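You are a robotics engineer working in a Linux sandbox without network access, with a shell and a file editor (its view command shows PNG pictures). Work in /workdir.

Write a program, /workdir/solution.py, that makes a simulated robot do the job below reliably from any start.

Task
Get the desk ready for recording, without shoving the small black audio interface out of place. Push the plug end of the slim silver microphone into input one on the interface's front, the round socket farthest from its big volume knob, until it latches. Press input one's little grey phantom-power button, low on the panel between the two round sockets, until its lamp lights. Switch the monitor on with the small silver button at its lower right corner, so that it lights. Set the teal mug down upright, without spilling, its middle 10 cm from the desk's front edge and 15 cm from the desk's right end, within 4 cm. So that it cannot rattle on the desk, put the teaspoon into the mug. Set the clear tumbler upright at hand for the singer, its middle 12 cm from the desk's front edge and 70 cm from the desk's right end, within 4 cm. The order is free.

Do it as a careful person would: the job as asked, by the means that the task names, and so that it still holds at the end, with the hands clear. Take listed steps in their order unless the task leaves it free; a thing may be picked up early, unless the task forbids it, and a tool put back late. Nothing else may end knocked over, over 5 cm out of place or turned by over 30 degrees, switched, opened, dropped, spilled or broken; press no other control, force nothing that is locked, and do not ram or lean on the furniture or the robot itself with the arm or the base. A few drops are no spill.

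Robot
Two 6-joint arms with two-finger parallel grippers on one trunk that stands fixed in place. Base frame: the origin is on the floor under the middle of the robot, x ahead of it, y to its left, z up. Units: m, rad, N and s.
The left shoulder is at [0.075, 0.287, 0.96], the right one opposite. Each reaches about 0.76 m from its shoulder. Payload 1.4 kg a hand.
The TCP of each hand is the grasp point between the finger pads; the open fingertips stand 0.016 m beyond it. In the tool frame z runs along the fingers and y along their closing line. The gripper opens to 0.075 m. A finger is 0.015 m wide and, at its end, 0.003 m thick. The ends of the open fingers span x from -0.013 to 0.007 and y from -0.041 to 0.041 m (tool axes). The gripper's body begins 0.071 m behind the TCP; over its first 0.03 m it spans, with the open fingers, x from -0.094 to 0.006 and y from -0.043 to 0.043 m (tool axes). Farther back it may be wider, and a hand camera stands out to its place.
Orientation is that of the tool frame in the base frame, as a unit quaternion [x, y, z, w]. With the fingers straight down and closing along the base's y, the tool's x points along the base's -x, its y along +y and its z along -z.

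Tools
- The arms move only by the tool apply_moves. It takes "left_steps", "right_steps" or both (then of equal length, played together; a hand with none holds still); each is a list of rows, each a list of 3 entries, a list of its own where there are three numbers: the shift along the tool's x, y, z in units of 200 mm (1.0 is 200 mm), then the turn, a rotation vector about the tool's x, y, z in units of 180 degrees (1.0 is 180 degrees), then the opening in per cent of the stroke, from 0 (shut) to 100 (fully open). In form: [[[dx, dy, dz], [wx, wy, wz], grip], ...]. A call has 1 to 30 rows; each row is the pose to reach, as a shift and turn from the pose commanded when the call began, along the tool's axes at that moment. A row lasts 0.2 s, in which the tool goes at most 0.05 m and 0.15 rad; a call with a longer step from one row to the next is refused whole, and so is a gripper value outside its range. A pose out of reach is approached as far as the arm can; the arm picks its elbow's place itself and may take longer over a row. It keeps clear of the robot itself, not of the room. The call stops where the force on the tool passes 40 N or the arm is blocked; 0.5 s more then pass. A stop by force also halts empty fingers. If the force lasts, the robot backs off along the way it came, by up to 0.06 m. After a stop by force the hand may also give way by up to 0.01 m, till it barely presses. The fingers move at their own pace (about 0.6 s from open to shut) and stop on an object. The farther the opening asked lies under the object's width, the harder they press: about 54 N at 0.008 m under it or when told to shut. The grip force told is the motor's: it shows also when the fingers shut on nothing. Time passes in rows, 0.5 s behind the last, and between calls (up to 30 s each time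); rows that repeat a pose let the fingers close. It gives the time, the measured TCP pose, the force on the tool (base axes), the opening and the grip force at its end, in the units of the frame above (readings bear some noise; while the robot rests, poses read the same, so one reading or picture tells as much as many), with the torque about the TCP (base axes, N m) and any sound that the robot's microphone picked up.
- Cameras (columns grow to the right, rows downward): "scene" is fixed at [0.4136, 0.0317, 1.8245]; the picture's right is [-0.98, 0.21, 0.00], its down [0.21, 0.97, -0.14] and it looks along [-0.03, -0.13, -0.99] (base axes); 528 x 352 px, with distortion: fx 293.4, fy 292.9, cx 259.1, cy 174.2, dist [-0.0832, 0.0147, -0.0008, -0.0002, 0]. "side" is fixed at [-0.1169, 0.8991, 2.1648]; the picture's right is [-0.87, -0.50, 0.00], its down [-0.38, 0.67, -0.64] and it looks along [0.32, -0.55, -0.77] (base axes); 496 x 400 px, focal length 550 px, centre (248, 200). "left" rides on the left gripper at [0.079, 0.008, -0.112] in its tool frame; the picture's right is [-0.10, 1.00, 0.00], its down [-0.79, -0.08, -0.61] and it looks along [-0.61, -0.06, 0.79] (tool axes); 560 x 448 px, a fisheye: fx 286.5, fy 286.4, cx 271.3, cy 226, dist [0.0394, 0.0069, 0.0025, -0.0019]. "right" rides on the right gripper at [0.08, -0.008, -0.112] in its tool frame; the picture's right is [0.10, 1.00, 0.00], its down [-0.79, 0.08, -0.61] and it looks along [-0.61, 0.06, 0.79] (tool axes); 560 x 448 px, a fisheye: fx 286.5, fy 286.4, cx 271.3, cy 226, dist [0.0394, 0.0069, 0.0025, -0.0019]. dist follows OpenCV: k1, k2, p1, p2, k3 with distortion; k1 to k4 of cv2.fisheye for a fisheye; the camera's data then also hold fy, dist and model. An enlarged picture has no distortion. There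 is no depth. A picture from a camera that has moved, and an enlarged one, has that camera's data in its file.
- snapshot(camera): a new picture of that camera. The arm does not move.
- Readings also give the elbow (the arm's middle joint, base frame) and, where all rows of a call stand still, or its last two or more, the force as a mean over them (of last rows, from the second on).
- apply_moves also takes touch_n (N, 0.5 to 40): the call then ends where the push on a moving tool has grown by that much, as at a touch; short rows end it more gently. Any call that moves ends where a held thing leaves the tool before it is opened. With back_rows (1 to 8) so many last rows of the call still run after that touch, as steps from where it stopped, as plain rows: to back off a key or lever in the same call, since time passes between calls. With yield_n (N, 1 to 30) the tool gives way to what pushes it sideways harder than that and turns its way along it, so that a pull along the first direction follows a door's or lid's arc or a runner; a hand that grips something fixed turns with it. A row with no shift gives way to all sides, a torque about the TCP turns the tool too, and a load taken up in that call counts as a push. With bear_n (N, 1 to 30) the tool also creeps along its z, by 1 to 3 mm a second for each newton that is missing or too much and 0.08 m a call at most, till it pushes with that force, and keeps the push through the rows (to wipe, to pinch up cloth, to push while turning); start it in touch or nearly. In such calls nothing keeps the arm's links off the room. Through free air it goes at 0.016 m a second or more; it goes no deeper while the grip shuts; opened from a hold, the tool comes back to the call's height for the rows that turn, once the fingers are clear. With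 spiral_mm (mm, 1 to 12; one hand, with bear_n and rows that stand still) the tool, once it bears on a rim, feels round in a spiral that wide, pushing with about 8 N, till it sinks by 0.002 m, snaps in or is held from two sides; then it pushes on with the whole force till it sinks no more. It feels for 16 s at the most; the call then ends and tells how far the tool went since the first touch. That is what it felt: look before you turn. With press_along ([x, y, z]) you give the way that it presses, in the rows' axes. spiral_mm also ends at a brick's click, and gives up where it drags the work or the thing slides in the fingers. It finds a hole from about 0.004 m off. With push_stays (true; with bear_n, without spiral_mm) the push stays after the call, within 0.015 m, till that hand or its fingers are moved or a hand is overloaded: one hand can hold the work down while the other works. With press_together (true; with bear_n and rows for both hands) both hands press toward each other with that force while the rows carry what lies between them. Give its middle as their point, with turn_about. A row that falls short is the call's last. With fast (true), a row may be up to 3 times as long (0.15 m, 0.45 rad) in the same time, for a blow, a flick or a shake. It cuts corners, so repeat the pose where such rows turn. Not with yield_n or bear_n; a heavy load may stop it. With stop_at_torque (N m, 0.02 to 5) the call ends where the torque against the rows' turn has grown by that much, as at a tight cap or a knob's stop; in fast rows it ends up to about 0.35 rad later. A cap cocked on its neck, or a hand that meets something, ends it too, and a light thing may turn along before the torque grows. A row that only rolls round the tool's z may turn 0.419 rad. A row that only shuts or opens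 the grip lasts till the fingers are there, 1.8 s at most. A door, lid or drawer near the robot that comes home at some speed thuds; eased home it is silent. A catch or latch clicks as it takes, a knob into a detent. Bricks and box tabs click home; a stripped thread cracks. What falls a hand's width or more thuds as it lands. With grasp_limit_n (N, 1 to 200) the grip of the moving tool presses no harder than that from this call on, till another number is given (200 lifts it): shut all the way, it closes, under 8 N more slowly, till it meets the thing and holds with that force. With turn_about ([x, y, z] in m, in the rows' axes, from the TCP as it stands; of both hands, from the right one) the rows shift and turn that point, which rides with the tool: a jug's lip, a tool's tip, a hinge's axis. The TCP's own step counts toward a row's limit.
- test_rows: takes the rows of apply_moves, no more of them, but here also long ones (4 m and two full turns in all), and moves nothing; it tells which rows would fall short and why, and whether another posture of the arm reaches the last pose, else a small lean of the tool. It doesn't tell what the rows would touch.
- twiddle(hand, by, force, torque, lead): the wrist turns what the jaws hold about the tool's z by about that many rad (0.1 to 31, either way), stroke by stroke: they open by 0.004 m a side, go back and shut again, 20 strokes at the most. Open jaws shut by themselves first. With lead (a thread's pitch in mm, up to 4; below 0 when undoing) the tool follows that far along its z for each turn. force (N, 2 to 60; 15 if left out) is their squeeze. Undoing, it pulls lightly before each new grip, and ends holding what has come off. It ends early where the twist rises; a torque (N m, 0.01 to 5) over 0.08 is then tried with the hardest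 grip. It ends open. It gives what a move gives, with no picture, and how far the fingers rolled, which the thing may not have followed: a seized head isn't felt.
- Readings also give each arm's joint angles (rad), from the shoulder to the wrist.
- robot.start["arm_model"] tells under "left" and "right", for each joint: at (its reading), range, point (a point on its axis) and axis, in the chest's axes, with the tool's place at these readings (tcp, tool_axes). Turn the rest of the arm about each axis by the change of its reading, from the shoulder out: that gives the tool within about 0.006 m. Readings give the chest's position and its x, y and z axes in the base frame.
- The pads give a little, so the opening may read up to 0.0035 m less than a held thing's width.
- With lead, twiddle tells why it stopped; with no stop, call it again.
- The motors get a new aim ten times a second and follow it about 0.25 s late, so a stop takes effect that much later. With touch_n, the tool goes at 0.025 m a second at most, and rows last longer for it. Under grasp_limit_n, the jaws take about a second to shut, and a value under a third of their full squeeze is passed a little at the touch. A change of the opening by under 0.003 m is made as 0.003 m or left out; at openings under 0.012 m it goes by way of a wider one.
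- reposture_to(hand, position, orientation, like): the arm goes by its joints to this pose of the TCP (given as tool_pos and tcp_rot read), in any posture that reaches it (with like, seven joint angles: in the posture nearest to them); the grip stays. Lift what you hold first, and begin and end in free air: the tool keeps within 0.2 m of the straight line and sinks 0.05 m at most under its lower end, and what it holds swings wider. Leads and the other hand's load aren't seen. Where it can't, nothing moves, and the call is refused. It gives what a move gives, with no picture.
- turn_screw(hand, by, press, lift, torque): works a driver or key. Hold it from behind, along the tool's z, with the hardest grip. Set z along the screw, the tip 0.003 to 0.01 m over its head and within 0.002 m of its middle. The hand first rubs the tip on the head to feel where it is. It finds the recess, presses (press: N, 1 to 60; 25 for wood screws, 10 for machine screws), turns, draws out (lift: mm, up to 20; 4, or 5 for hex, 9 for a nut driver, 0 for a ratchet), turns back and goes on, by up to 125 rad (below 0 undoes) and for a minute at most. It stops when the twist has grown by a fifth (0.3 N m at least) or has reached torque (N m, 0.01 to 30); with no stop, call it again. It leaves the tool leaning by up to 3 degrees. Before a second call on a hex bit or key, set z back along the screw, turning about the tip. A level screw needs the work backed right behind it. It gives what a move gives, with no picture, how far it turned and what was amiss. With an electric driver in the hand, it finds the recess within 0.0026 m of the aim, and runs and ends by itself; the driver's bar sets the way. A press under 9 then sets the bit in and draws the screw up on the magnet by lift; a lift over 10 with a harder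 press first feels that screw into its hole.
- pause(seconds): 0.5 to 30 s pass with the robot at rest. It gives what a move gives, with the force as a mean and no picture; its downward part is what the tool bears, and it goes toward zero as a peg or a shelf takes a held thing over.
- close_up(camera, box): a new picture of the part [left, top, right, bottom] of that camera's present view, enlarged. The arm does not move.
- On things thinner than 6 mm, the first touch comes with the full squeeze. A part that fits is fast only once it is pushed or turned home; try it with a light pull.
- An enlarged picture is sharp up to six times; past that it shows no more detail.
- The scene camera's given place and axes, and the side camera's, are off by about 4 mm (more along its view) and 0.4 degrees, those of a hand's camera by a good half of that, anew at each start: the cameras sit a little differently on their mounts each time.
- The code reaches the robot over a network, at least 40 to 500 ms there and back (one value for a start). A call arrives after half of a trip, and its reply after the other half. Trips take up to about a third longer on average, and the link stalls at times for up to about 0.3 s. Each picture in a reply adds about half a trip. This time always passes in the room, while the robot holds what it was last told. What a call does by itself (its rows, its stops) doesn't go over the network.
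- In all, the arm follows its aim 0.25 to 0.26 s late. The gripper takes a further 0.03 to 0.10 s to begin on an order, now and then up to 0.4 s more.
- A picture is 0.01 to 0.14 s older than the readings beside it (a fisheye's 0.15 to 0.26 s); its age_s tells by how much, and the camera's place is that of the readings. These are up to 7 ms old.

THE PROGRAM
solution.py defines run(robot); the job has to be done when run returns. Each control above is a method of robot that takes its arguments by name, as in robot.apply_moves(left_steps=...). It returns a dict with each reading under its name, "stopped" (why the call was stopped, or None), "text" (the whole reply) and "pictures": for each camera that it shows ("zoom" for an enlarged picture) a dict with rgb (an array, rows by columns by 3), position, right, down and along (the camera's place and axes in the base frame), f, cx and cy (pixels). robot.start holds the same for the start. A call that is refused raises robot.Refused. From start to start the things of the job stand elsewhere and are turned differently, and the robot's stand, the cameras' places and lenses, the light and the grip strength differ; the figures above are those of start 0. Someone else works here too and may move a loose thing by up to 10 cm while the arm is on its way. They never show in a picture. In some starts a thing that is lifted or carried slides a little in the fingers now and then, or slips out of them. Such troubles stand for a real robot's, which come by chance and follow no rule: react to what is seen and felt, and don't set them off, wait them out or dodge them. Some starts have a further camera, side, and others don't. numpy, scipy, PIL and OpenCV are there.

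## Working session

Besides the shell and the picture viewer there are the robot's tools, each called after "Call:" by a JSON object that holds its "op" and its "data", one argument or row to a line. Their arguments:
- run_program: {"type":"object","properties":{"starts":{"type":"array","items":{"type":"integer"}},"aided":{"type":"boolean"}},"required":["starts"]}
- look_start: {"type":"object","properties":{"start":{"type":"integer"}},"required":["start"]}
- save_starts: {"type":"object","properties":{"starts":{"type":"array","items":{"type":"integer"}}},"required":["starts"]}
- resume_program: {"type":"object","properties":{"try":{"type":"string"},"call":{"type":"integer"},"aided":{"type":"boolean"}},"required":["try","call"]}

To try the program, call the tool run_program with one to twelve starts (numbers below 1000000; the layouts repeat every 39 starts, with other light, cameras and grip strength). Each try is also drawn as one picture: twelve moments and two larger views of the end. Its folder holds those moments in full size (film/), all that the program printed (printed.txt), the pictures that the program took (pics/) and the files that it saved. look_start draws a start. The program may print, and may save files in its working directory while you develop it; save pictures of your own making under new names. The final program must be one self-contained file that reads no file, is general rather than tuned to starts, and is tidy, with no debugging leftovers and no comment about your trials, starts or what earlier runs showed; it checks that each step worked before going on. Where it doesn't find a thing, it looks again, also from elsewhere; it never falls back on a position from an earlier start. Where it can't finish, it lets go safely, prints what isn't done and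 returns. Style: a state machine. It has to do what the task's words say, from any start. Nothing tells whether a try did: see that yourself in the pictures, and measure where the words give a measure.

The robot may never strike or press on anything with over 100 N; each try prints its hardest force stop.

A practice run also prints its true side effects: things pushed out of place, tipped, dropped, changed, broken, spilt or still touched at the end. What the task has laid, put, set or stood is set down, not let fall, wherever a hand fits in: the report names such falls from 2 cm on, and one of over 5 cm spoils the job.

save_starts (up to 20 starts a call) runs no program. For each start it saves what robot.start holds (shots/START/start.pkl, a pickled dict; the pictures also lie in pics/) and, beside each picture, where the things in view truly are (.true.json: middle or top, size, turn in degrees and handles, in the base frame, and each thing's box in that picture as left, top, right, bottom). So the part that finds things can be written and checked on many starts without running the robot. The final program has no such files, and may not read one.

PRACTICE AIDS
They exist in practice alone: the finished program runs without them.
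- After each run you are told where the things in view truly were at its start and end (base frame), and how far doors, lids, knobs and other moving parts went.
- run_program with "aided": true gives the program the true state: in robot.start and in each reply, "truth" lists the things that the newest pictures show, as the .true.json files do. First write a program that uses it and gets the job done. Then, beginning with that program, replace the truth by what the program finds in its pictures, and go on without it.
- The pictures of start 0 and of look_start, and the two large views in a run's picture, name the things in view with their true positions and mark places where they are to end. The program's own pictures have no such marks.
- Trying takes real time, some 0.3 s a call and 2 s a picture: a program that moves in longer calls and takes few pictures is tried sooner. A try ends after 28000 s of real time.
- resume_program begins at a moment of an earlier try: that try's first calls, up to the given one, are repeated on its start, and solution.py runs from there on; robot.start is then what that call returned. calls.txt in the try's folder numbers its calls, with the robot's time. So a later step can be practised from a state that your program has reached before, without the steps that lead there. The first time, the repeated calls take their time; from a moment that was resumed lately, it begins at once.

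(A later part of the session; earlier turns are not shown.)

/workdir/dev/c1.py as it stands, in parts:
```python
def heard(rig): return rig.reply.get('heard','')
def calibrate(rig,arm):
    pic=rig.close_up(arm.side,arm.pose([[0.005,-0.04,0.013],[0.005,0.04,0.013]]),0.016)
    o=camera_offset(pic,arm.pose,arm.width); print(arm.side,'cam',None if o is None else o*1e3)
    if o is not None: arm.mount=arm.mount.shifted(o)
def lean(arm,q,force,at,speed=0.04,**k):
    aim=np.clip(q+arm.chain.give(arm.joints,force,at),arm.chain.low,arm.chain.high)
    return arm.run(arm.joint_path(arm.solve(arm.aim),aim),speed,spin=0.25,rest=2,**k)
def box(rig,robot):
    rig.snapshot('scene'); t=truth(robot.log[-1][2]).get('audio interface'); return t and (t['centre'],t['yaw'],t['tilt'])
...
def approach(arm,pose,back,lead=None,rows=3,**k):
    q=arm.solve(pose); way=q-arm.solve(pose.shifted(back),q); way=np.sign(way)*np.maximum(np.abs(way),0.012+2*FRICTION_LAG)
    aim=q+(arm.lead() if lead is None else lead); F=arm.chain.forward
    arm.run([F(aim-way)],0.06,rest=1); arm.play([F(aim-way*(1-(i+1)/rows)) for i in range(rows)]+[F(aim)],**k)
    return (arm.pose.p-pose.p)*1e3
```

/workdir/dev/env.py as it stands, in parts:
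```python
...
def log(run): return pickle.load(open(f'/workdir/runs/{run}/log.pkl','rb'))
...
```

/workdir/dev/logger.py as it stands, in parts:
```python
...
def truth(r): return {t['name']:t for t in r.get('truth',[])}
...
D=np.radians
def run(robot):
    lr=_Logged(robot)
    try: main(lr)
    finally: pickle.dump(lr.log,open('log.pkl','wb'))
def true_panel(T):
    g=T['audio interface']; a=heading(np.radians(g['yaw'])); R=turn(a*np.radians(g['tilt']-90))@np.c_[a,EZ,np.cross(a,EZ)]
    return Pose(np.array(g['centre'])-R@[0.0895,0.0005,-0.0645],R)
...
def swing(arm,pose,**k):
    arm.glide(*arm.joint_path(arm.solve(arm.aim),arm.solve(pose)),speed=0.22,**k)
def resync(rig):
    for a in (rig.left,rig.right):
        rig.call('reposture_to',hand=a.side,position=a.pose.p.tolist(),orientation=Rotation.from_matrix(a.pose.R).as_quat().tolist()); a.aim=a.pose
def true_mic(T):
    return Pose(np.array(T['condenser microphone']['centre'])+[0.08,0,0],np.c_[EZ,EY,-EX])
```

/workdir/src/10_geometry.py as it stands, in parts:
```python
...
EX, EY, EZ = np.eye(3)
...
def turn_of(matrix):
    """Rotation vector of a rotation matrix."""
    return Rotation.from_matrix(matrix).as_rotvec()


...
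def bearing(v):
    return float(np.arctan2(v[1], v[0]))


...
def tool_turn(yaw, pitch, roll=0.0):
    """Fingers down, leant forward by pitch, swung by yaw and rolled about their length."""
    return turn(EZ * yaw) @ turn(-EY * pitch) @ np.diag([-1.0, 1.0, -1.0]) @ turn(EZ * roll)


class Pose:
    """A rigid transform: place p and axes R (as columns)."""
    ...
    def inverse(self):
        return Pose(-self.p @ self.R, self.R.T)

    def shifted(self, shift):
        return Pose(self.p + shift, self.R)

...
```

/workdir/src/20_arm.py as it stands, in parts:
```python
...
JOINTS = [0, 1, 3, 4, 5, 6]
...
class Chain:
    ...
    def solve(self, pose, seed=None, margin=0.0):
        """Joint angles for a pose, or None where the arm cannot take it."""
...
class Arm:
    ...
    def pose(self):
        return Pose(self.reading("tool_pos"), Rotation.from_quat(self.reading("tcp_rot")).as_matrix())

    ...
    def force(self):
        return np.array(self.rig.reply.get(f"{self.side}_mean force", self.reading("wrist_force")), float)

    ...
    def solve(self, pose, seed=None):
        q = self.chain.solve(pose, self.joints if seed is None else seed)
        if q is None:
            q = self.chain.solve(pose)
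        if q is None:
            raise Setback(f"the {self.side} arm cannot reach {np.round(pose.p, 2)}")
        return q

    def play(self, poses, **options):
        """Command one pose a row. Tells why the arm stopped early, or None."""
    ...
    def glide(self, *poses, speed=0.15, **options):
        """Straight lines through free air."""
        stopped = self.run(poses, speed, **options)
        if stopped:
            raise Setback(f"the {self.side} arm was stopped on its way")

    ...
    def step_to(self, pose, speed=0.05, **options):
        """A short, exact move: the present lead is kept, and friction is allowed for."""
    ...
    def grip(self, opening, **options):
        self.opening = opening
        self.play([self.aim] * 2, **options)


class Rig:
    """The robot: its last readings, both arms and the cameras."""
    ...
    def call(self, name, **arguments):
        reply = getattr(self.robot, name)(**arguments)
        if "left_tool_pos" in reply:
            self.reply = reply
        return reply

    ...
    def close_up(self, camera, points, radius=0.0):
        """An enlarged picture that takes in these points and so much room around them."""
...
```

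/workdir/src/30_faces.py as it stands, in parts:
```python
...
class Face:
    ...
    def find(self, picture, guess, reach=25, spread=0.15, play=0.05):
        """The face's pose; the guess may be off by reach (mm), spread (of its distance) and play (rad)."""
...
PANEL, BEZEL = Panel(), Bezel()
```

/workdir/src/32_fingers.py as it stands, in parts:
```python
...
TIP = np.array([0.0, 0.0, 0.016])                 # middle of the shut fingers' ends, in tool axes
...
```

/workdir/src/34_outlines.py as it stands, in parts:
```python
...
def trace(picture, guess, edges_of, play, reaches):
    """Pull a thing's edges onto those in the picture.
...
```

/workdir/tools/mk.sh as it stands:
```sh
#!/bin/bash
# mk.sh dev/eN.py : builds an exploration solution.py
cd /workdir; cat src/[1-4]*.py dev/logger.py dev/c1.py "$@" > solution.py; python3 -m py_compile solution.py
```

Call:
{"op": "run_program", "data": {
  "starts": [0,5,3,4,2,9],
  "aided": true
}}

```text
start 0: the program ran to its end; ended at 35 s after 30 calls; force stops 0; side effects: none; picture: runs/015_start0/film.png
truly, at the start (base frame, m): audio interface middle [0.555, -0.057, 0.761], turned -84.0 degrees; mug middle [0.394, -0.339, 0.775], turned 103.0 degrees; desk front top [0.385, 0.25, 0.728], turned -90.0 degrees; teaspoon middle [0.336, -0.147, 0.735], turned 14.0 degrees; tumbler middle [0.449, 0.307, 0.774], turned -91.0 degrees; condenser microphone middle [0.332, 0.2, 0.738], turned -90.0 degrees; input one gain knob middle [0.48, 0.003, 0.78], turned to 0.0 degrees (shut 0.0, open 270.0); input two gain knob middle [0.484, -0.04, 0.781], turned to 0.0 degrees (shut 0.0, open 270.0); monitor mix knob middle [0.487, -0.059, 0.78], turned to 135.0 degrees (shut 0.0, open 270.0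); main volume knob middle [0.492, -0.129, 0.776], turned to 45.0 degrees (shut 0.0, open 270.0); memory card middle [0.546, 0.182, 0.729], turned -78.0 degrees; headphone volume knob middle [0.497, -0.158, 0.783], turned to 0.0 degrees (shut 0.0, open 270.0); headphone plug middle [0.502, -0.158, 0.755], turned -84.0 degrees
truly, at the end (base frame, m): audio interface middle [0.551, -0.048, 0.751], turned -88.0 degrees; input one phantom power button middle [0.483, 0.017, 0.741], slid to -0.0 (shut 0.0, open 0.002); mug middle [0.394, -0.339, 0.775], turned 103.0 degrees; desk front top [0.385, 0.25, 0.728], turned -90.0 degrees; teaspoon middle [0.336, -0.147, 0.735], turned 14.0 degrees; tumbler middle [0.449, 0.307, 0.774], turned -91.0 degrees; monitor mix knob middle [0.481, -0.045, 0.759], turned to 135.0 degrees (shut 0.0, open 270.0); main volume knob middle [0.482, -0.116, 0.754], turned to 45.0 degrees (shut 0.0, open 270.0); input two gain knob middle [0.48, -0.026, 0.76], turned to 0.0 degrees (shut 0.0, open 270.0); headphone volume knob middle [0.483, -0.145, 0.762], turned to 0.0 degrees (shut 0.0, open 270.0); input two release tab middle [0.48, -0.004, 0.767], turned to -0.0 degrees (shut 0.0, open 30.0); headphone plug middle [0.495, -0.154, 0.742], turned -87.0 degrees; input one gain knob middle [0.478, 0.017, 0.759], turned to 0.0 degrees (shut 0.0, open 270.0); input one release tab middle [0.478, 0.038, 0.766], turned to -0.0 degrees (shut 0.0, open 30.0); memory card middle [0.546, 0.182, 0.729], turned -78.0 degrees; headphone cord middle [0.77, -0.111, 0.731]
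truly, parts that move: input one gain knob turns from 0 (shut) to 270 (open) degrees: 0 at the start, 0 to 0 on the way, 0 at the end; input two gain knob turns from 0 (shut) to 270 (open) degrees: 0 at the start, 0 to 0 on the way, 0 at the end; monitor mix knob turns from 0 (shut) to 270 (open) degrees: 135 at the start, 135 to 135 on the way, 135 at the end; main volume knob turns from 0 (shut) to 270 (open) degrees: 45 at the start, 45 to 45 on the way, 45 at the end; headphone volume knob turns from 0 (shut) to 270 (open) degrees: 0 at the start, 0 to 0 on the way, 0 at the end; right speaker power switch turns from -11 (shut) to 11 (open) degrees: -11 at the start, -11 to -11 on the way, -11 at the end; enter key slides from 0 (shut) to 2 (open) mm: -0 at the start, -0 to -0 on the way, -0 at the end; input one phantom power button slides from 0 (shut) to 2 (open) mm: -0 at the start, -0 to -0 on the way, -0 at the end
0 0.13 -0.02 4 [-0.1045  0.9945  0.    ] ([0.555, -0.057, 0.761], -84.0, 81)
touch [4.9 0.9 0.4] [-0.95 -0.11  0.25] ([0.555, -0.057, 0.761], -84.0, 81)
2 0 None [ 4.9  0.4 -0.4] [-0.98 -0.23  1.36] ([0.555, -0.057, 0.761], -84.0, 81) 
4 0 None [ 4.9 -0.3 -1.3] [0.9  0.24 3.19] ([0.555, -0.057, 0.76], -84.0, 82) 
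4 1 None [ 4.   1.4 -1.3] [-2.48 -1.29  3.33] ([0.555, -0.057, 0.76], -84.0, 82) 
4 2 None [ 3.9  3.5 -1.2] [-1.19 -2.77  2.91] ([0.555, -0.056, 0.76], -84.0, 82) 
4 3 None [ 3.5  9.4 -1.3] [ 2.17 -1.13  2.71] ([0.555, -0.054, 0.761], -84.0, 82) 
4 4 None [-14.   26.  -14.1] [-1.76 -1.08 -0.86] ([0.551, -0.048, 0.751], -88.0, 90) 
([0.551, -0.048, 0.751], -88.0, 90)

start 5: the program ran to its end; ended at 28 s after 30 calls; force stops 0; side effects: none; picture: runs/015_start5/film.png
truly, at the start (base frame, m): audio interface middle [0.559, -0.061, 0.761], turned -79.0 degrees; mug middle [0.419, -0.274, 0.775], turned -62.0 degrees; desk front top [0.385, 0.25, 0.728], turned -90.0 degrees; teaspoon middle [0.413, -0.045, 0.735], turned -84.0 degrees; tumbler middle [0.533, 0.138, 0.775], turned 98.0 degrees; condenser microphone middle [0.332, 0.2, 0.738], turned -90.0 degrees; input two gain knob middle [0.487, -0.051, 0.78], turned to 0.0 degrees (shut 0.0, open 270.0); monitor mix knob middle [0.491, -0.069, 0.779], turned to 135.0 degrees (shut 0.0, open 270.0); input one gain knob middle [0.478, -0.008, 0.779], turned to 0.0 degrees (shut 0.0, open 270.0); main volume knob middle [0.503, -0.139, 0.776], turned to 45.0 degrees (shut 0.0, open 270.0); headphone volume knob middle [0.51, -0.167, 0.783], turned to 0.0 degrees (shut 0.0, open 270.0); headphone plug middle [0.515, -0.167, 0.755], turned -79.0 degrees; memory card middle [0.546, 0.182, 0.729], turned -78.0 degrees
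truly, at the end (base frame, m): audio interface middle [0.554, -0.046, 0.751], turned -85.0 degrees; input one phantom power button middle [0.483, 0.016, 0.741], slid to -0.0 (shut 0.0, open 0.002); mug middle [0.419, -0.274, 0.775], turned -62.0 degrees; desk front top [0.385, 0.25, 0.728], turned -90.0 degrees; teaspoon middle [0.413, -0.045, 0.735], turned -84.0 degrees; tumbler middle [0.533, 0.138, 0.775], turned 98.0 degrees; main volume knob middle [0.488, -0.117, 0.754], turned to 45.0 degrees (shut 0.0, open 270.0); monitor mix knob middle [0.484, -0.046, 0.759], turned to 135.0 degrees (shut 0.0, open 270.0); headphone volume knob middle [0.491, -0.146, 0.762], turned to 0.0 degrees (shut 0.0, open 270.0); input two gain knob middle [0.482, -0.027, 0.76], turned to 0.0 degrees (shut 0.0, open 270.0); input two release tab middle [0.481, -0.006, 0.767], turned to -0.0 degrees (shut 0.0, open 30.0); headphone plug middle [0.503, -0.155, 0.742], turned -86.0 degrees; input one gain knob middle [0.478, 0.015, 0.759], turned to 0.0 degrees (shut 0.0, open 270.0); input one release tab middle [0.477, 0.037, 0.766], turned to -0.0 degrees (shut 0.0, open 30.0); headphone cord middle [0.771, -0.107, 0.731]; memory card middle [0.546, 0.182, 0.729], turned -78.0 degrees
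truly, parts that move: input two gain knob turns from 0 (shut) to 270 (open) degrees: 0 at the start, 0 to 0 on the way, 0 at the end; monitor mix knob turns from 0 (shut) to 270 (open) degrees: 135 at the start, 135 to 135 on the way, 135 at the end; input one gain knob turns from 0 (shut) to 270 (open) degrees: 0 at the start, 0 to 0 on the way, 0 at the end; main volume knob turns from 0 (shut) to 270 (open) degrees: 45 at the start, 45 to 45 on the way, 45 at the end; headphone volume knob turns from 0 (shut) to 270 (open) degrees: 0 at the start, 0 to 0 on the way, 0 at the end; right speaker power switch turns from -11 (shut) to 11 (open) degrees: -11 at the start, -11 to -11 on the way, -11 at the end; input one phantom power button slides from 0 (shut) to 2 (open) mm: -0 at the start, -0 to -0 on the way, -0 at the end; input two release tab turns from 0 (shut) to 30 (open) degrees: -0 at the start, -0 to -0 on the way, -0 at the end
5 0.13 -0.02 4 [-0.1908  0.9816  0.    ] ([0.559, -0.061, 0.761], -79.0, 82)
touch [4.9 2.1 2.3] [-0.9  -0.65  1.66] ([0.559, -0.061, 0.761], -79.0, 82)
2 0 None [4.9 1.7 1.7] [2.1  0.39 2.25] ([0.559, -0.062, 0.761], -79.0, 82) 
4 0 None [4.4 1.3 0.9] [-0.29 -0.27  4.32] ([0.559, -0.062, 0.76], -79.0, 82) 
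4 1 None [3.6 3.8 0.8] [-2.14 -1.85  4.62] ([0.559, -0.062, 0.76], -79.0, 82) 
4 2 None [3.1 5.4 0.7] [-1.11 -3.    4.37] ([0.559, -0.061, 0.76], -79.0, 82) 
4 3 None [ 0.3 13.3  1.3] [-2.91 -3.54  2.77] ([0.558, -0.056, 0.761], -80.0, 83) 
4 4 None [-17.7  29.5 -13.5] [-0.38 -1.47 -0.23] ([0.554, -0.046, 0.751], -85.0, 90) 
([0.554, -0.046, 0.751], -85.0, 90)

start 3: the program ran to its end; ended at 27 s after 29 calls; force stops 0; side effects: none; picture: runs/015_start3/film.png
truly, at the start (base frame, m): audio interface middle [0.555, -0.057, 0.761], turned -84.0 degrees; mug middle [0.483, -0.253, 0.775], turned -113.0 degrees; desk front top [0.385, 0.25, 0.728], turned -90.0 degrees; teaspoon middle [0.317, -0.22, 0.735], turned -112.0 degrees; tumbler middle [0.419, 0.319, 0.774], turned 52.0 degrees; condenser microphone middle [0.332, 0.2, 0.738], turned -90.0 degrees; input one gain knob middle [0.48, 0.003, 0.78], turned to 0.0 degrees (shut 0.0, open 270.0); input two gain knob middle [0.484, -0.04, 0.781], turned to 0.0 degrees (shut 0.0, open 270.0); monitor mix knob middle [0.487, -0.059, 0.78], turned to 135.0 degrees (shut 0.0, open 270.0); memory card middle [0.546, 0.182, 0.729], turned -78.0 degrees; enter key middle [0.584, 0.24, 0.736], slid to -0.0 (shut 0.0, open 0.002); keypad point key middle [0.584, 0.258, 0.736], slid to -0.0 (shut 0.0, open 0.002); main volume knob middle [0.492, -0.129, 0.776], turned to 45.0 degrees (shut 0.0, open 270.0); keypad zero key middle [0.583, 0.284, 0.736], slid to -0.0 (shut 0.0, open 0.002); keypad equals key middle [0.603, 0.241, 0.738], slid to -0.0 (shut 0.0, open 0.002); keypad three key middle [0.603, 0.258, 0.738], slid to -0.0 (shut 0.0, open 0.002)
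truly, at the end (base frame, m): audio interface middle [0.555, -0.044, 0.751], turned -90.0 degrees; input one phantom power button middle [0.489, 0.023, 0.741], slid to -0.0 (shut 0.0, open 0.002); mug middle [0.483, -0.253, 0.775], turned -113.0 degrees; desk front top [0.385, 0.25, 0.728], turned -90.0 degrees; teaspoon middle [0.317, -0.22, 0.735], turned -112.0 degrees; tumbler middle [0.419, 0.319, 0.774], turned 52.0 degrees; main volume knob middle [0.484, -0.11, 0.754], turned to 45.0 degrees (shut 0.0, open 270.0); headphone volume knob middle [0.484, -0.139, 0.762], turned to 0.0 degrees (shut 0.0, open 270.0); monitor mix knob middle [0.485, -0.039, 0.759], turned to 135.0 degrees (shut 0.0, open 270.0); input two gain knob middle [0.484, -0.02, 0.759], turned to 0.0 degrees (shut 0.0, open 270.0); headphone plug middle [0.495, -0.149, 0.742], turned -90.0 degrees; input two release tab middle [0.485, 0.001, 0.767], turned to -0.0 degrees (shut 0.0, open 30.0); input one gain knob middle [0.484, 0.023, 0.759], turned to 0.0 degrees (shut 0.0, open 270.0); input one release tab middle [0.485, 0.044, 0.766], turned to -0.0 degrees (shut 0.0, open 30.0); headphone cord middle [0.772, -0.111, 0.731]; condenser microphone middle [0.332, 0.2, 0.738], turned -90.0 degrees
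truly, parts that move: input one gain knob turns from 0 (shut) to 270 (open) degrees: 0 at the start, 0 to 0 on the way, 0 at the end; input two gain knob turns from 0 (shut) to 270 (open) degrees: 0 at the start, 0 to 0 on the way, 0 at the end; monitor mix knob turns from 0 (shut) to 270 (open) degrees: 135 at the start, 135 to 135 on the way, 135 at the end; enter key slides from 0 (shut) to 2 (open) mm: -0 at the start, -0 to -0 on the way, -0 at the end; keypad point key slides from 0 (shut) to 2 (open) mm: -0 at the start, -0 to -0 on the way, -0 at the end; main volume knob turns from 0 (shut) to 270 (open) degrees: 45 at the start, 45 to 45 on the way, 45 at the end; keypad zero key slides from 0 (shut) to 2 (open) mm: -0 at the start, -0 to -0 on the way, -0 at the end; keypad equals key slides from 0 (shut) to 2 (open) mm: -0 at the start, -0 to -0 on the way, -0 at the end
3 0.13 -0.02 6 [0.3466 0.938  0.    ] ([0.555, -0.057, 0.761], -84.0, 81)
touch [4.4 0.1 2.7] [1.1  0.95 1.59] ([0.555, -0.057, 0.761], -84.0, 81)
2 0 None [ 4.2 -0.1  2.1] [2.49 1.05 1.19] ([0.555, -0.057, 0.761], -84.0, 81) 
6 0 None [ 3.6 -1.2  0.2] [2.99 1.35 5.3 ] ([0.555, -0.057, 0.76], -84.0, 82) 
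6 1 None [3.3 0.5 0.5] [ 0.   -0.44  5.13] ([0.555, -0.057, 0.76], -84.0, 82) 
6 2 None [3.  1.6 0.5] [-2.8  -2.63  5.04] ([0.555, -0.057, 0.76], -84.0, 82) 
6 3 None [3.6 3.5 0.6] [-0.86 -2.45  5.45] ([0.556, -0.056, 0.76], -84.0, 82) 
6 4 None [ -1.9  18.5 -10.4] [-1.04 -0.84  0.92] ([0.555, -0.044, 0.751], -90.0, 90) 
([0.555, -0.044, 0.751], -90.0, 90)

start 4: the program ran to its end; ended at 43 s after 32 calls; force stops 0; side effects: none; picture: runs/015_start4/film.png
truly, at the start (base frame, m): audio interface middle [0.555, -0.057, 0.761], turned -84.0 degrees; mug middle [0.429, -0.234, 0.775], turned -149.0 degrees; desk front top [0.385, 0.25, 0.728], turned -90.0 degrees; teaspoon middle [0.315, -0.277, 0.735], turned 86.0 degrees; tumbler middle [0.484, 0.251, 0.774], turned -27.0 degrees; condenser microphone middle [0.332, 0.2, 0.738], turned -90.0 degrees; headphone volume knob middle [0.497, -0.158, 0.783], turned to 0.0 degrees (shut 0.0, open 270.0); main volume knob middle [0.492, -0.129, 0.776], turned to 45.0 degrees (shut 0.0, open 270.0); monitor mix knob middle [0.487, -0.059, 0.78], turned to 135.0 degrees (shut 0.0, open 270.0); input two gain knob middle [0.484, -0.04, 0.781], turned to 0.0 degrees (shut 0.0, open 270.0); headphone plug middle [0.502, -0.158, 0.755], turned -84.0 degrees; memory card middle [0.546, 0.182, 0.729], turned -78.0 degrees; enter key middle [0.584, 0.24, 0.736], slid to -0.0 (shut 0.0, open 0.002); keypad point key middle [0.584, 0.258, 0.736], slid to -0.0 (shut 0.0, open 0.002); keypad zero key middle [0.583, 0.284, 0.736], slid to -0.0 (shut 0.0, open 0.002); keypad equals key middle [0.603, 0.241, 0.738], slid to -0.0 (shut 0.0, open 0.002)
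truly, at the end (base frame, m): audio interface middle [0.554, -0.04, 0.751], turned -92.0 degrees; input one phantom power button middle [0.49, 0.029, 0.741], slid to -0.0 (shut 0.0, open 0.002); mug middle [0.429, -0.234, 0.775], turned -149.0 degrees; desk front top [0.385, 0.25, 0.728], turned -90.0 degrees; teaspoon middle [0.315, -0.277, 0.735], turned 86.0 degrees; tumbler middle [0.484, 0.251, 0.774], turned -27.0 degrees; input two release tab middle [0.485, 0.007, 0.767], turned to -0.0 degrees (shut 0.0, open 30.0); input two gain knob middle [0.483, -0.014, 0.759], turned to 0.0 degrees (shut 0.0, open 270.0); monitor mix knob middle [0.483, -0.033, 0.759], turned to 135.0 degrees (shut 0.0, open 270.0); input two phantom power button middle [0.488, -0.014, 0.742], slid to -0.0 (shut 0.0, open 0.002); input one gain knob middle [0.485, 0.029, 0.759], turned to 0.0 degrees (shut 0.0, open 270.0); input one release tab middle [0.486, 0.05, 0.766], turned to -0.0 degrees (shut 0.0, open 30.0); main volume knob middle [0.48, -0.104, 0.754], turned to 45.0 degrees (shut 0.0, open 270.0); headphone volume knob middle [0.48, -0.133, 0.762], turned to 0.0 degrees (shut 0.0, open 270.0); headphone plug middle [0.49, -0.143, 0.741], turned -92.0 degrees; memory card middle [0.546, 0.182, 0.729], turned -78.0 degrees
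truly, parts that move: headphone volume knob turns from 0 (shut) to 270 (open) degrees: 0 at the start, 0 to 0 on the way, 0 at the end; main volume knob turns from 0 (shut) to 270 (open) degrees: 45 at the start, 45 to 45 on the way, 45 at the end; monitor mix knob turns from 0 (shut) to 270 (open) degrees: 135 at the start, 135 to 135 on the way, 135 at the end; input two gain knob turns from 0 (shut) to 270 (open) degrees: 0 at the start, 0 to 0 on the way, 0 at the end; enter key slides from 0 (shut) to 2 (open) mm: -0 at the start, -0 to -0 on the way, -0 at the end; keypad point key slides from 0 (shut) to 2 (open) mm: -0 at the start, -0 to -0 on the way, -0 at the end; keypad zero key slides from 0 (shut) to 2 (open) mm: -0 at the start, -0 to -0 on the way, -0 at the end; keypad equals key slides from 0 (shut) to 2 (open) mm: -0 at the start, -0 to -0 on the way, -0 at the end
4 0.09 -0.02 3 [-0.1045  0.9945  0.    ] ([0.555, -0.057, 0.761], -84.0, 81)
touch [2.5 2.9 0.3] [2.16 1.85 1.98] ([0.555, -0.057, 0.761], -84.0, 82)
2 0 None [ 1.2  3.6 -1.1] [2.83 1.43 2.5 ] ([0.554, -0.056, 0.761], -84.0, 84) 
3 0 None [-4.1  6.2 -4.4] [0.32 1.12 2.64] ([0.551, -0.054, 0.762], -84.0, 89) 
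3 1 None [-7.   9.7 -5.4] [1.62 0.45 3.91] ([0.55, -0.054, 0.762], -85.0, 90) 
3 2 None [-7.5 11.6 -5.3] [3.86 0.55 3.65] ([0.55, -0.053, 0.763], -85.0, 90) 
3 3 None [-7.3 21.2 -5.4] [ 1.02 -0.45  1.79] ([0.551, -0.049, 0.762], -86.0, 90) 
3 4 None [-12.8  34.5  -7. ] [-0.79 -1.71  1.06] ([0.553, -0.047, 0.762], -87.0, 90) 
3 4 None [-19.7  49.7 -10.3] [ 0.13 -0.78  0.12] ([0.554, -0.04, 0.751], -92.0, 90) 
([0.554, -0.04, 0.751], -92.0, 90)

start 2: the program ran to its end; ended at 27 s after 30 calls; force stops 0; side effects: none; picture: runs/015_start2/film.png
truly, at the start (base frame, m): audio interface middle [0.605, -0.107, 0.761], turned -84.0 degrees; mug middle [0.557, -0.417, 0.775], turned -16.0 degrees; desk front top [0.435, 0.2, 0.728], turned -90.0 degrees; teaspoon middle [0.419, -0.235, 0.735], turned -77.0 degrees; tumbler middle [0.534, 0.169, 0.774], turned 1.0 degrees; condenser microphone middle [0.382, 0.15, 0.738], turned -90.0 degrees; monitor mix knob middle [0.537, -0.109, 0.78], turned to 135.0 degrees (shut 0.0, open 270.0); main volume knob middle [0.542, -0.179, 0.776], turned to 45.0 degrees (shut 0.0, open 270.0); input two gain knob middle [0.534, -0.09, 0.781], turned to 0.0 degrees (shut 0.0, open 270.0); headphone volume knob middle [0.547, -0.208, 0.783], turned to 0.0 degrees (shut 0.0, open 270.0); input one gain knob middle [0.53, -0.047, 0.78], turned to 0.0 degrees (shut 0.0, open 270.0); headphone plug middle [0.552, -0.208, 0.755], turned -84.0 degrees; memory card middle [0.596, 0.132, 0.729], turned -78.0 degrees
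truly, at the end (base frame, m): audio interface middle [0.606, -0.094, 0.751], turned -90.0 degrees; mug middle [0.557, -0.417, 0.775], turned -16.0 degrees; desk front top [0.435, 0.2, 0.728], turned -90.0 degrees; teaspoon middle [0.419, -0.235, 0.735], turned -77.0 degrees; tumbler middle [0.534, 0.169, 0.774], turned 1.0 degrees; headphone volume knob middle [0.534, -0.188, 0.762], turned to 0.0 degrees (shut 0.0, open 270.0); main volume knob middle [0.533, -0.159, 0.754], turned to 45.0 degrees (shut 0.0, open 270.0); headphone plug middle [0.544, -0.198, 0.742], turned -90.0 degrees; monitor mix knob middle [0.535, -0.088, 0.759], turned to 135.0 degrees (shut 0.0, open 270.0); input two gain knob middle [0.535, -0.069, 0.759], turned to 0.0 degrees (shut 0.0, open 270.0); input two release tab middle [0.536, -0.048, 0.767], turned to -0.0 degrees (shut 0.0, open 30.0); input one gain knob middle [0.535, -0.026, 0.759], turned to 0.0 degrees (shut 0.0, open 270.0); input one release tab middle [0.536, -0.005, 0.766], turned to -0.0 degrees (shut 0.0, open 30.0); headphone cord middle [0.822, -0.161, 0.731]; memory card middle [0.596, 0.132, 0.729], turned -78.0 degrees; condenser microphone middle [0.382, 0.15, 0.738], turned -90.0 degrees
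truly, parts that move: monitor mix knob turns from 0 (shut) to 270 (open) degrees: 135 at the start, 135 to 135 on the way, 135 at the end; main volume knob turns from 0 (shut) to 270 (open) degrees: 45 at the start, 45 to 45 on the way, 45 at the end; input two gain knob turns from 0 (shut) to 270 (open) degrees: 0 at the start, 0 to 0 on the way, 0 at the end; headphone volume knob turns from 0 (shut) to 270 (open) degrees: 0 at the start, 0 to 0 on the way, 0 at the end; input one gain knob turns from 0 (shut) to 270 (open) degrees: 0 at the start, 0 to 0 on the way, 0 at the end; right speaker power switch turns from -11 (shut) to 11 (open) degrees: -11 at the start, -11 to -11 on the way, -11 at the end; metronome weight slides from 0 (shut) to 70 (open) mm: 35 at the start, 35 to 35 on the way, 35 at the end; input two release tab turns from 0 (shut) to 30 (open) degrees: -0 at the start, -0 to -0 on the way, -0 at the end
2 0.16 -0.02 4 [-0.1045  0.9945  0.    ] ([0.605, -0.107, 0.761], -84.0, 81)
touch [5.5 0.5 3.4] [-0.35  1.14  0.63] ([0.605, -0.107, 0.761], -84.0, 81)
2 0 None [5.6 0.5 2.6] [ 0.22 -0.22  1.87] ([0.605, -0.107, 0.761], -84.0, 81) 
4 0 None [5.  0.3 1.8] [-1.   -0.35  3.7 ] ([0.605, -0.107, 0.76], -84.0, 82) 
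4 1 None [4.8 2.1 1.7] [0.72 0.02 4.19] ([0.605, -0.107, 0.76], -84.0, 82) 
4 2 None [4.3 3.9 1.6] [-0.6  -1.43  4.39] ([0.605, -0.106, 0.76], -84.0, 82) 
4 3 None [4.2 8.5 2.3] [-3.18 -2.77  2.94] ([0.605, -0.105, 0.761], -84.0, 81) 
4 4 None [-9.5 28.5 -9.2] [-2.09 -0.92 -0.18] ([0.606, -0.094, 0.751], -90.0, 90) 
([0.606, -0.094, 0.751], -90.0, 90)

start 9: the program ran to its end; ended at 47 s after 39 calls; force stops 0; side effects: none; picture: runs/015_start9/film.png
truly, at the start (base frame, m): audio interface middle [0.505, -0.057, 0.761], turned -84.0 degrees; mug middle [0.456, -0.236, 0.775], turned -31.0 degrees; desk front top [0.335, 0.25, 0.728], turned -90.0 degrees; teaspoon middle [0.271, -0.189, 0.735], turned -33.0 degrees; tumbler middle [0.386, 0.33, 0.774], turned -63.0 degrees; headphone volume knob middle [0.447, -0.158, 0.783], turned to 0.0 degrees (shut 0.0, open 270.0); main volume knob middle [0.442, -0.129, 0.776], turned to 45.0 degrees (shut 0.0, open 270.0); monitor mix knob middle [0.437, -0.059, 0.78], turned to 135.0 degrees (shut 0.0, open 270.0); input two gain knob middle [0.434, -0.04, 0.781], turned to 0.0 degrees (shut 0.0, open 270.0); headphone plug middle [0.452, -0.158, 0.755], turned -84.0 degrees; condenser microphone middle [0.282, 0.2, 0.738], turned -90.0 degrees; input one gain knob middle [0.43, 0.003, 0.78], turned to 0.0 degrees (shut 0.0, open 270.0); memory card middle [0.496, 0.182, 0.729], turned -78.0 degrees; right speaker power switch middle [0.67, -0.133, 1.109], turned to -11.0 degrees (shut -11.0, open 11.0); enter key middle [0.534, 0.24, 0.736], slid to -0.0 (shut 0.0, open 0.002); keypad point key middle [0.534, 0.258, 0.736], slid to -0.0 (shut 0.0, open 0.002)
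truly, at the end (base frame, m): audio interface middle [0.506, -0.056, 0.761], turned -84.0 degrees; input one phantom power button middle [0.432, 0.004, 0.762], slid to -0.0 (shut 0.0, open 0.002); mug middle [0.456, -0.236, 0.775], turned -31.0 degrees; desk front top [0.335, 0.25, 0.728], turned -90.0 degrees; teaspoon middle [0.271, -0.189, 0.735], turned -33.0 degrees; tumbler middle [0.386, 0.33, 0.774], turned -63.0 degrees; monitor mix knob middle [0.437, -0.058, 0.78], turned to 135.0 degrees (shut 0.0, open 270.0); input two gain knob middle [0.435, -0.039, 0.78], turned to 0.0 degrees (shut 0.0, open 270.0); input two release tab middle [0.435, -0.018, 0.788], turned to -0.0 degrees (shut 0.0, open 30.0); main volume knob middle [0.443, -0.129, 0.775], turned to 45.0 degrees (shut 0.0, open 270.0); input one gain knob middle [0.43, 0.004, 0.78], turned to 0.0 degrees (shut 0.0, open 270.0); headphone volume knob middle [0.447, -0.157, 0.783], turned to 0.0 degrees (shut 0.0, open 270.0); input one release tab middle [0.43, 0.025, 0.787], turned to -0.0 degrees (shut 0.0, open 30.0); headphone plug middle [0.453, -0.157, 0.755], turned -84.0 degrees; headphone cord middle [0.723, -0.108, 0.731]; usb stick middle [0.579, 0.178, 0.732], turned -105.0 degrees
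truly, parts that move: headphone volume knob turns from 0 (shut) to 270 (open) degrees: 0 at the start, 0 to 0 on the way, 0 at the end; main volume knob turns from 0 (shut) to 270 (open) degrees: 45 at the start, 45 to 45 on the way, 45 at the end; monitor mix knob turns from 0 (shut) to 270 (open) degrees: 135 at the start, 135 to 135 on the way, 135 at the end; input two gain knob turns from 0 (shut) to 270 (open) degrees: 0 at the start, 0 to 0 on the way, 0 at the end; input one gain knob turns from 0 (shut) to 270 (open) degrees: 0 at the start, 0 to 0 on the way, 0 at the end; right speaker power switch turns from -11 (shut) to 11 (open) degrees: -11 at the start, -11 to -11 on the way, -11 at the end; enter key slides from 0 (shut) to 2 (open) mm: -0 at the start, -0 to -0 on the way, -0 at the end; keypad point key slides from 0 (shut) to 2 (open) mm: -0 at the start, -0 to -0 on the way, -0 at the end
9 0.13 -0.02 4 [0.8401 0.5424 0.    ] ([0.505, -0.057, 0.761], -84.0, 81)
touch [ 4.1  1.9 -4.1] [0.03 0.13 2.88] ([0.505, -0.057, 0.761], -84.0, 81)
2 0 None [ 4.   1.6 -5. ] [2.69 1.5  1.92] ([0.506, -0.057, 0.761], -84.0, 82) 
4 0 None [ 3.9  0.9 -5.3] [-0.47 -0.24  4.09] ([0.506, -0.057, 0.76], -84.0, 82) 
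4 1 None [ 4.1  1.4 -5. ] [0.66 0.42 3.71] ([0.506, -0.057, 0.76], -84.0, 82) 
4 2 None [ 6.5  2.7 -5.1] [-2.47 -1.    2.12] ([0.506, -0.056, 0.761], -84.0, 81) 
4 3 None [15.2  7.9 -5.8] [-0.64 -0.71  0.61] ([0.506, -0.056, 0.761], -84.0, 81) 
4 4 None [26.7 14.8 -5.5] [-0.68 -0.93 -1.01] ([0.506, -0.056, 0.761], -84.0, 81) 
4 4 None [36.1 20.3 -4.4] [ 0.44 -0.18 -0.57] ([0.506, -0.056, 0.761], -84.0, 81) 
4 5 None [48.9 28.   0.2] [-1.5  -1.03 -0.25] ([0.506, -0.056, 0.761], -84.0, 81) 
4 5 None [59.9 35.   3.6] [-1.49 -0.86  0.42] ([0.506, -0.056, 0.761], -84.0, 81) 
4 6 None [72.4 42.4 10.2] [-2.57 -1.59 -0.36] ([0.506, -0.056, 0.761], -84.0, 81) 
([0.506, -0.056, 0.761], -84.0, 81)
```

```bash
cd /workdir && ls runs/014_start0; python3 - <<'E'
exec(open('dev/env.py').read())
L=log('014_start0')
for i,(n,k,r) in enumerate(L):
    if 'right_tool_pos' in r and i>=14 and i<62 and n=='apply_moves':
        print(i,list(k)[0][:5],r['right_tool_pos'],r['right_wrist_force'],r['right_moment'],np.array(r['right_joint angles'])[JOINTS],r['left_wrist_force'],r.get('heard',''))
print(L[58][2]['text'])
E
```

```text
calls.txt
film
film.png
log.pkl
pics
printed.txt
solution.py
14 right [0.5379, -0.0059, 0.7985] [0.2, -0.9, 2.2] [-0.05, 0.07, 0.0] [ 0.51   1.019  1.063  0.597  1.302 -0.508] [0.9, -1.8, -2.2] 
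15 right [0.5383, -0.0053, 0.7971] [0.0, 0.3, 3.3] [-0.06, 0.05, -0.04] [ 0.51   1.021  1.07   0.585  1.302 -0.508] [1.0, -3.1, -0.9] 
16 right [0.5394, -0.0045, 0.7969] [0.2, -0.5, 2.8] [-0.05, 0.04, 0.0] [ 0.51   1.021  1.072  0.574  1.3   -0.508] [1.0, -3.4, -1.7] 
17 right [0.5384, -0.0038, 0.7953] [-3.9, -2.1, 4.2] [0.03, -0.06, 0.0] [ 0.511  1.021  1.079  0.569  1.295 -0.508] [0.8, -3.1, -1.0] 
18 right [0.5363, -0.0029, 0.7936] [-0.6, 0.3, 4.8] [-0.03, 0.01, -0.02] [ 0.511  1.021  1.084  0.565  1.29  -0.508] [1.7, -2.3, -1.8] 
19 right [0.5332, -0.0016, 0.7902] [-0.3, 0.6, 5.0] [0.03, -0.01, -0.02] [ 0.515  1.025  1.087  0.567  1.283 -0.504] [0.6, -2.8, -0.8] 
20 right [0.5321, -0.0011, 0.7897] [2.4, 1.2, 7.9] [-0.03, -0.05, 0.06] [ 0.517  1.025  1.091  0.564  1.283 -0.503] [1.7, -2.9, -1.9] 
21 right [0.5318, -0.0013, 0.7889] [-2.2, -2.0, 10.3] [0.0, -0.09, -0.02] [ 0.517  1.023  1.098  0.56   1.285 -0.503] [1.0, -2.7, -0.4] 
22 right [0.5307, -0.0021, 0.7875] [-0.6, -1.3, 16.6] [0.07, -0.11, 0.02] [ 0.518  1.021  1.105  0.557  1.286 -0.504] [0.7, -2.9, -1.2] 
23 right [0.528, -0.0037, 0.785] [-1.8, -1.3, 21.2] [0.11, -0.15, 0.01] [ 0.518  1.018  1.121  0.552  1.29  -0.504] [0.9, -2.4, -0.9] 
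25 left_ [0.5281, -0.0036, 0.785] [-2.0, -2.3, 20.9] [0.15, -0.16, 0.02] [ 0.518  1.018  1.121  0.552  1.29  -0.504] [3.2, -0.9, -0.6] 
26 left_ [0.5281, -0.0037, 0.785] [-2.4, -1.2, 21.3] [0.13, -0.22, -0.03] [ 0.518  1.018  1.121  0.552  1.29  -0.504] [0.1, 0.6, 2.8] 
28 left_ [0.5281, -0.0037, 0.7849] [-1.9, -1.3, 21.3] [0.12, -0.19, -0.03] [ 0.518  1.018  1.121  0.552  1.29  -0.504] [-0.3, -0.5, 2.1] 
30 left_ [0.5281, -0.0037, 0.7849] [-2.8, -0.8, 21.0] [0.1, -0.17, 0.0] [ 0.518  1.018  1.121  0.552  1.29  -0.506] [-1.9, -0.7, 2.9] 
31 left_ [0.5281, -0.0037, 0.7849] [-2.2, -1.5, 21.7] [0.19, -0.23, 0.01] [ 0.518  1.018  1.121  0.552  1.29  -0.506] [-0.6, -0.3, 5.7] 
32 left_ [0.5281, -0.0037, 0.7849] [-3.1, -1.6, 22.0] [0.09, -0.27, 0.0] [ 0.518  1.018  1.121  0.552  1.29  -0.506] [-0.7, 0.2, -3.5] 
34 left_ [0.5281, -0.0037, 0.7849] [-2.7, -1.7, 21.7] [0.13, -0.22, 0.0] [ 0.518  1.018  1.121  0.552  1.29  -0.506] [-2.2, 2.3, 1.5] 
36 left_ [0.5281, -0.0037, 0.7849] [-2.2, -1.5, 20.7] [0.15, -0.23, 0.02] [ 0.518  1.018  1.121  0.552  1.29  -0.506] [-2.3, 1.7, 1.9] 
38 left_ [0.5281, -0.0037, 0.7848] [-2.5, -0.9, 20.9] [0.12, -0.26, 0.0] [ 0.518  1.018  1.121  0.552  1.29  -0.506] [1.6, -3.2, -2.9] 
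39 left_ [0.5281, -0.0037, 0.7848] [-2.2, -1.0, 21.6] [0.12, -0.2, -0.03] [ 0.518  1.019  1.121  0.552  1.29  -0.506] [-2.2, 1.3, 1.0] 
41 left_ [0.5281, -0.0037, 0.7848] [-1.4, -0.8, 21.5] [0.11, -0.23, -0.02] [ 0.518  1.019  1.121  0.552  1.29  -0.506] [0.3, -0.5, -2.3] 
42 left_ [0.5282, -0.0037, 0.7848] [-3.0, -1.5, 21.5] [0.11, -0.25, 0.02] [ 0.518  1.019  1.121  0.552  1.29  -0.506] [-3.2, 1.4, 0.9] 
44 left_ [0.5281, -0.0037, 0.7848] [-1.1, -1.1, 21.4] [0.13, -0.2, 0.05] [ 0.518  1.019  1.121  0.552  1.29  -0.506] [4.2, -2.2, -3.8] 
45 left_ [0.5282, -0.0037, 0.7848] [-2.1, -0.2, 21.8] [0.11, -0.22, -0.04] [ 0.518  1.019  1.121  0.552  1.29  -0.506] [-1.8, 1.2, 0.8] 
47 left_ [0.5282, -0.0037, 0.7848] [-2.3, -1.3, 21.3] [0.08, -0.22, -0.01] [ 0.518  1.019  1.121  0.552  1.29  -0.506] [4.2, -2.0, -3.6] 
48 left_ [0.5281, -0.0036, 0.7848] [-1.0, -0.9, 22.1] [0.12, -0.24, 0.0] [ 0.518  1.019  1.121  0.552  1.29  -0.506] [-2.1, 1.2, 0.4] 
50 left_ [0.5281, -0.0037, 0.7848] [-2.4, -1.3, 22.4] [0.12, -0.2, 0.02] [ 0.518  1.019  1.121  0.552  1.29  -0.506] [2.5, -2.1, -3.2] 
51 left_ [0.5281, -0.0037, 0.7847] [-1.3, -0.7, 21.7] [0.1, -0.24, 0.01] [ 0.518  1.019  1.121  0.552  1.29  -0.506] [-2.9, 1.1, 1.9] 
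52 left_ [0.5281, -0.0037, 0.7847] [-2.1, -0.1, 22.4] [0.13, -0.25, -0.02] [ 0.518  1.019  1.121  0.552  1.29  -0.506] [-2.6, 1.8, 0.7] 
54 left_ [0.5281, -0.0036, 0.7847] [-2.4, -0.7, 20.8] [0.11, -0.19, 0.0] [ 0.518  1.019  1.121  0.552  1.29  -0.506] [-6.4, 2.1, 1.2] 
56 left_ [0.5283, -0.0036, 0.7847] [-2.1, -0.7, 21.4] [0.11, -0.14, 0.0] [ 0.518  1.019  1.121  0.55   1.29  -0.506] [-9.1, 1.8, 1.4] 
58 left_ [0.5408, 0.0016, 0.7853] [-3.1, -2.3, 1.2] [0.1, -0.04, -0.01] [ 0.517  1.026  1.121  0.485  1.295 -0.506] [0.0, 0.6, -0.3] 
60 left_ [0.5406, 0.0013, 0.7856] [0.0, 0.2, -0.2] [0.14, -0.02, 0.01] [ 0.517  1.026  1.121  0.489  1.295 -0.506] [-2.2, 1.9, 0.7] 
time: 91.7
left_tool_pos: [0.424, 0.029, 0.7559]
left_tcp_rot: [-0.086, 0.944, -0.119, 0.295]
left_wrist_force: [0.0, 0.6, -0.3]
left_moment: [0.02, 0.15, -0.04]
left_gripper_width: 0.0184
left_gripper_force: 53.9
left_joint angles: [0.653, 0.656, 0.0, 2.049, -0.182, 1.784, 0.764]
left_elbow: [0.204, 0.19, 1.1689]
right_tool_pos: [0.5408, 0.0016, 0.7853]
right_tcp_rot: [-0.499, 0.819, 0.135, 0.249]
right_wrist_force: [-3.1, -2.3, 1.2]
right_moment: [0.1, -0.04, -0.01]
right_gripper_width: 0.0
right_gripper_force: 0.2
right_joint angles: [0.517, 1.026, 0.0, 1.121, 0.485, 1.295, -0.506]
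right_elbow: [0.2741, -0.1791, 1.0971]
left joints allow a turn about the tool's z of: [2.967, -1.222]
chest position: [0.0, 0.0, 0.9601]
chest axes: [[1.0, 0.0, 0.0], [0.0, 1.0, 0.0], [0.0, 0.0, 1.0]]
stops so far: 1, the hardest at 40 N
stopped in row 5 (right hand): the force on the tool passed its limit at 40 N (the readings are from after the stop); the commanded pose is now the measured one
```

```bash
cd /workdir && cat >> dev/c1.py <<'E'
def which(robot):
    import glob,json
    p=np.array(robot.start['pictures']['scene']['position'])
    for s in range(39):
        q=np.array(json.load(open(glob.glob(f'/workdir/shots/{s}/pics/*scene.json')[0]))['position'])
        if np.abs(p-q).max()<2e-3: return s
def touch_top(R,spot,yaw,pitches):
    R.opening=0
    for pitch in pitches:
        Rm=tool_turn(D(yaw),D(pitch)); p=Pose(spot-Rm@TIP,Rm)
        if R.chain.solve(p.shifted([0.01,0.01,0.03]),margin=0.05) is not None: break
    swing(R,p.shifted([0,0,0.10])); R.glide(p.shifted([0,0,0.035]),speed=0.08); R.glide(p.shifted([0,0,0.02]),speed=0.03,rest=2)
    a0=R.aim; z0=R.pose.p[2]; lead=R.lead()
    for i in range(1,12):
        R.run([a0.shifted([0,0,-0.004*i])],0.03,rest=1)
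        if R.pose.p[2]-(z0-0.004*i)>0.004: break
    return lead
def settle(rig,P,robot):
    R=rig.right; lead=touch_top(R,P([0.13,0.0215,-0.02]),35,range(25,60,5)); way=-P.R[:,0]; z0=R.pose(TIP)[2]
    for d,f in [(2,0),(6,0),(6,2),(6,3),(6,4),(6,4),(6,5),(6,5)]:
        lean(R,R.joints+lead,-d*EZ+f*way,R.pose(TIP))
        if R.pose(TIP)[2]<z0-0.008: break
    lean(R,R.joints+lead,0*EZ,R.pose(TIP)); R.glide(R.aim.shifted([0,0,0.05]),speed=0.05); print('settled',box(rig,robot))
    return true_panel(truth(robot.log[-1][2]))
E
cat > dev/e12.py <<'E'
def main(robot):
    rig=Rig(robot); T=truth(robot.start); L,R=rig.left,rig.right
    def tag(t): robot.log[-1][2]['tag']=t
    s=which(robot); mode={0:'own',3:'spiral'}[s]
    resync(rig)
    for a in (L,): swing(a,Pose([0.0,a.sign*0.62,1.0],tool_turn(a.sign*D(120),0))); calibrate(rig,a); tag('cal')
    P=settle(rig,true_panel(T),robot)
    rlead=touch_top(R,P([0.03,0.0215,-0.045]),62,range(30,60,5))
    for f in (3,8,15,22): lean(R,R.joints+rlead,-f*EZ,R.pose(TIP))
    print('held',R.pose(TIP),R.force,box(rig,robot))
    M=true_mic(T); L.opening=0.045
    def grasp(M):
        Rm=tool_turn(bearing(-M.R[:,2]),D(35)); return Pose(M([0,0,0.058])+[0,0,0.008],Rm)
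    swing(L,grasp(M).shifted([0,0,0.13])); L.glide(grasp(M).shifted([0,0,0.05]),rest=1)
    for dz in (0.022,0.0):
        pic=rig.close_up('left',M([[0,0,0.0],[0,0,0.14]]),0.025); tag('mic'); M,sh=trace(pic,M,mic_edges,[0.008,0.008,0.008,0.05,0.05,0.2],[0.012,0.006,0.003,0.0015,0.001])
        L.step_to(grasp(M).shifted([0,0,dz]),rest=1)
    H=L.pose.inverse()@M
    L.grip(0)
    L.glide(L.aim.shifted([0,0,0.04]),speed=0.06,rest=1)
    pic=rig.close_up('left',(L.pose@H)([[0,0,0.0],[0,0,0.12]]),0.03); tag('mic'); M,sh=trace(pic,L.pose@H,mic_edges,[0.004,0.003,0.004,0.02,0.04,0.2],[0.005,0.003,0.0015,0.001,0.001]); H=L.pose.inverse()@M
    seat=lambda P,gap: P@Pose([0,0,gap],np.c_[EY,-EX,EZ])
    L.glide((seat(P,0.06)@H.inverse()).shifted([0,0,0.03]),(seat(P,0.04)@H.inverse()).shifted([0,0,0.008]),speed=0.1,rest=1)
    def measure(P,H,play=0.03):
        pic=rig.close_up('left',np.r_[P([[0.095,0,0],[-0.02,0.02,0]]),(L.pose@H)([[0,0,0.11]])],0.012); tag('ins')
        P=PANEL.find(pic,P,reach=20,spread=0.07,play=play); M,sh=trace(pic,L.pose@H,mic_edges,[0.002,0.001,0.002,0.01,0.02,0.1],[0.002,0.001,0.001]); d=seat(P,0).inverse()@M
        t=truth(robot.log[-1][2])
        print(len(robot.log)-1,(d.p*1e3).round(1),np.degrees(turn_of(d.R)).round(0),round(sh,2),(L.force@P.R).round(0),R.force.round(0),t.get('audio interface',{}).get('centre'),heard(rig))
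        return P,L.pose.inverse()@M,d
    P,H,d=measure(P,H,0.1); L.step_to(seat(P,0.02)@H.inverse(),rest=1)
    for gap in (0.012,0.004,0.004,0.004,0.004):
        P,H,d=measure(P,H)
        if np.hypot(*d.p[:2])<0.0008 and d.p[2]<0.006: break
        approach(L,seat(P,gap)@H.inverse(),P.R[:,2]*0.010,rows=7)
    lead=L.lead()
    L.run([L.aim.shifted(-P.R[:,2]*0.006)],0.01,rest=2); P,H,d=measure(P,H)
    if mode=='own':
      for f in (3,6,9,12,15,18,21,24):
        M=L.pose@H; want=Pose(M.p-P.R[:,2]*0.001,seat(P,0).R)@H.inverse()
        st=lean(L,L.solve(want)+lead,-f*P.R[:,2],M.p); print(f,st); h=heard(rig); P,H,d=measure(P,H)
        if h or st: break
    else:
        st=L.play([L.aim]*5,bear_n=20,spiral_mm=3,press_along=(-P.R[:,2]@L.aim.R).tolist()); print(rig.reply['text'][-500:]); P,H,d=measure(P,H)
        rig.call('reposture_to',hand='left',position=L.pose.p.tolist(),orientation=Rotation.from_matrix(L.pose.R).as_quat().tolist()); L.aim=L.pose
    lean(L,L.joints+lead,0*EZ,L.pose.p); P,H,d=measure(P,H)
    lean(L,L.joints+lead,5*P.R[:,2],(L.pose@H).p); P,H,d=measure(P,H)
    lean(L,L.joints+lead,0*EZ,L.pose.p); L.grip(0.04); L.glide(L.aim.shifted([-0.01,0,0.035]),speed=0.05,rest=1); rig.close_up('left',P([0.03,0,0.02]),0.07); tag('end')
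E
tools/mk.sh dev/e12.py
```

```text
(no output)
```

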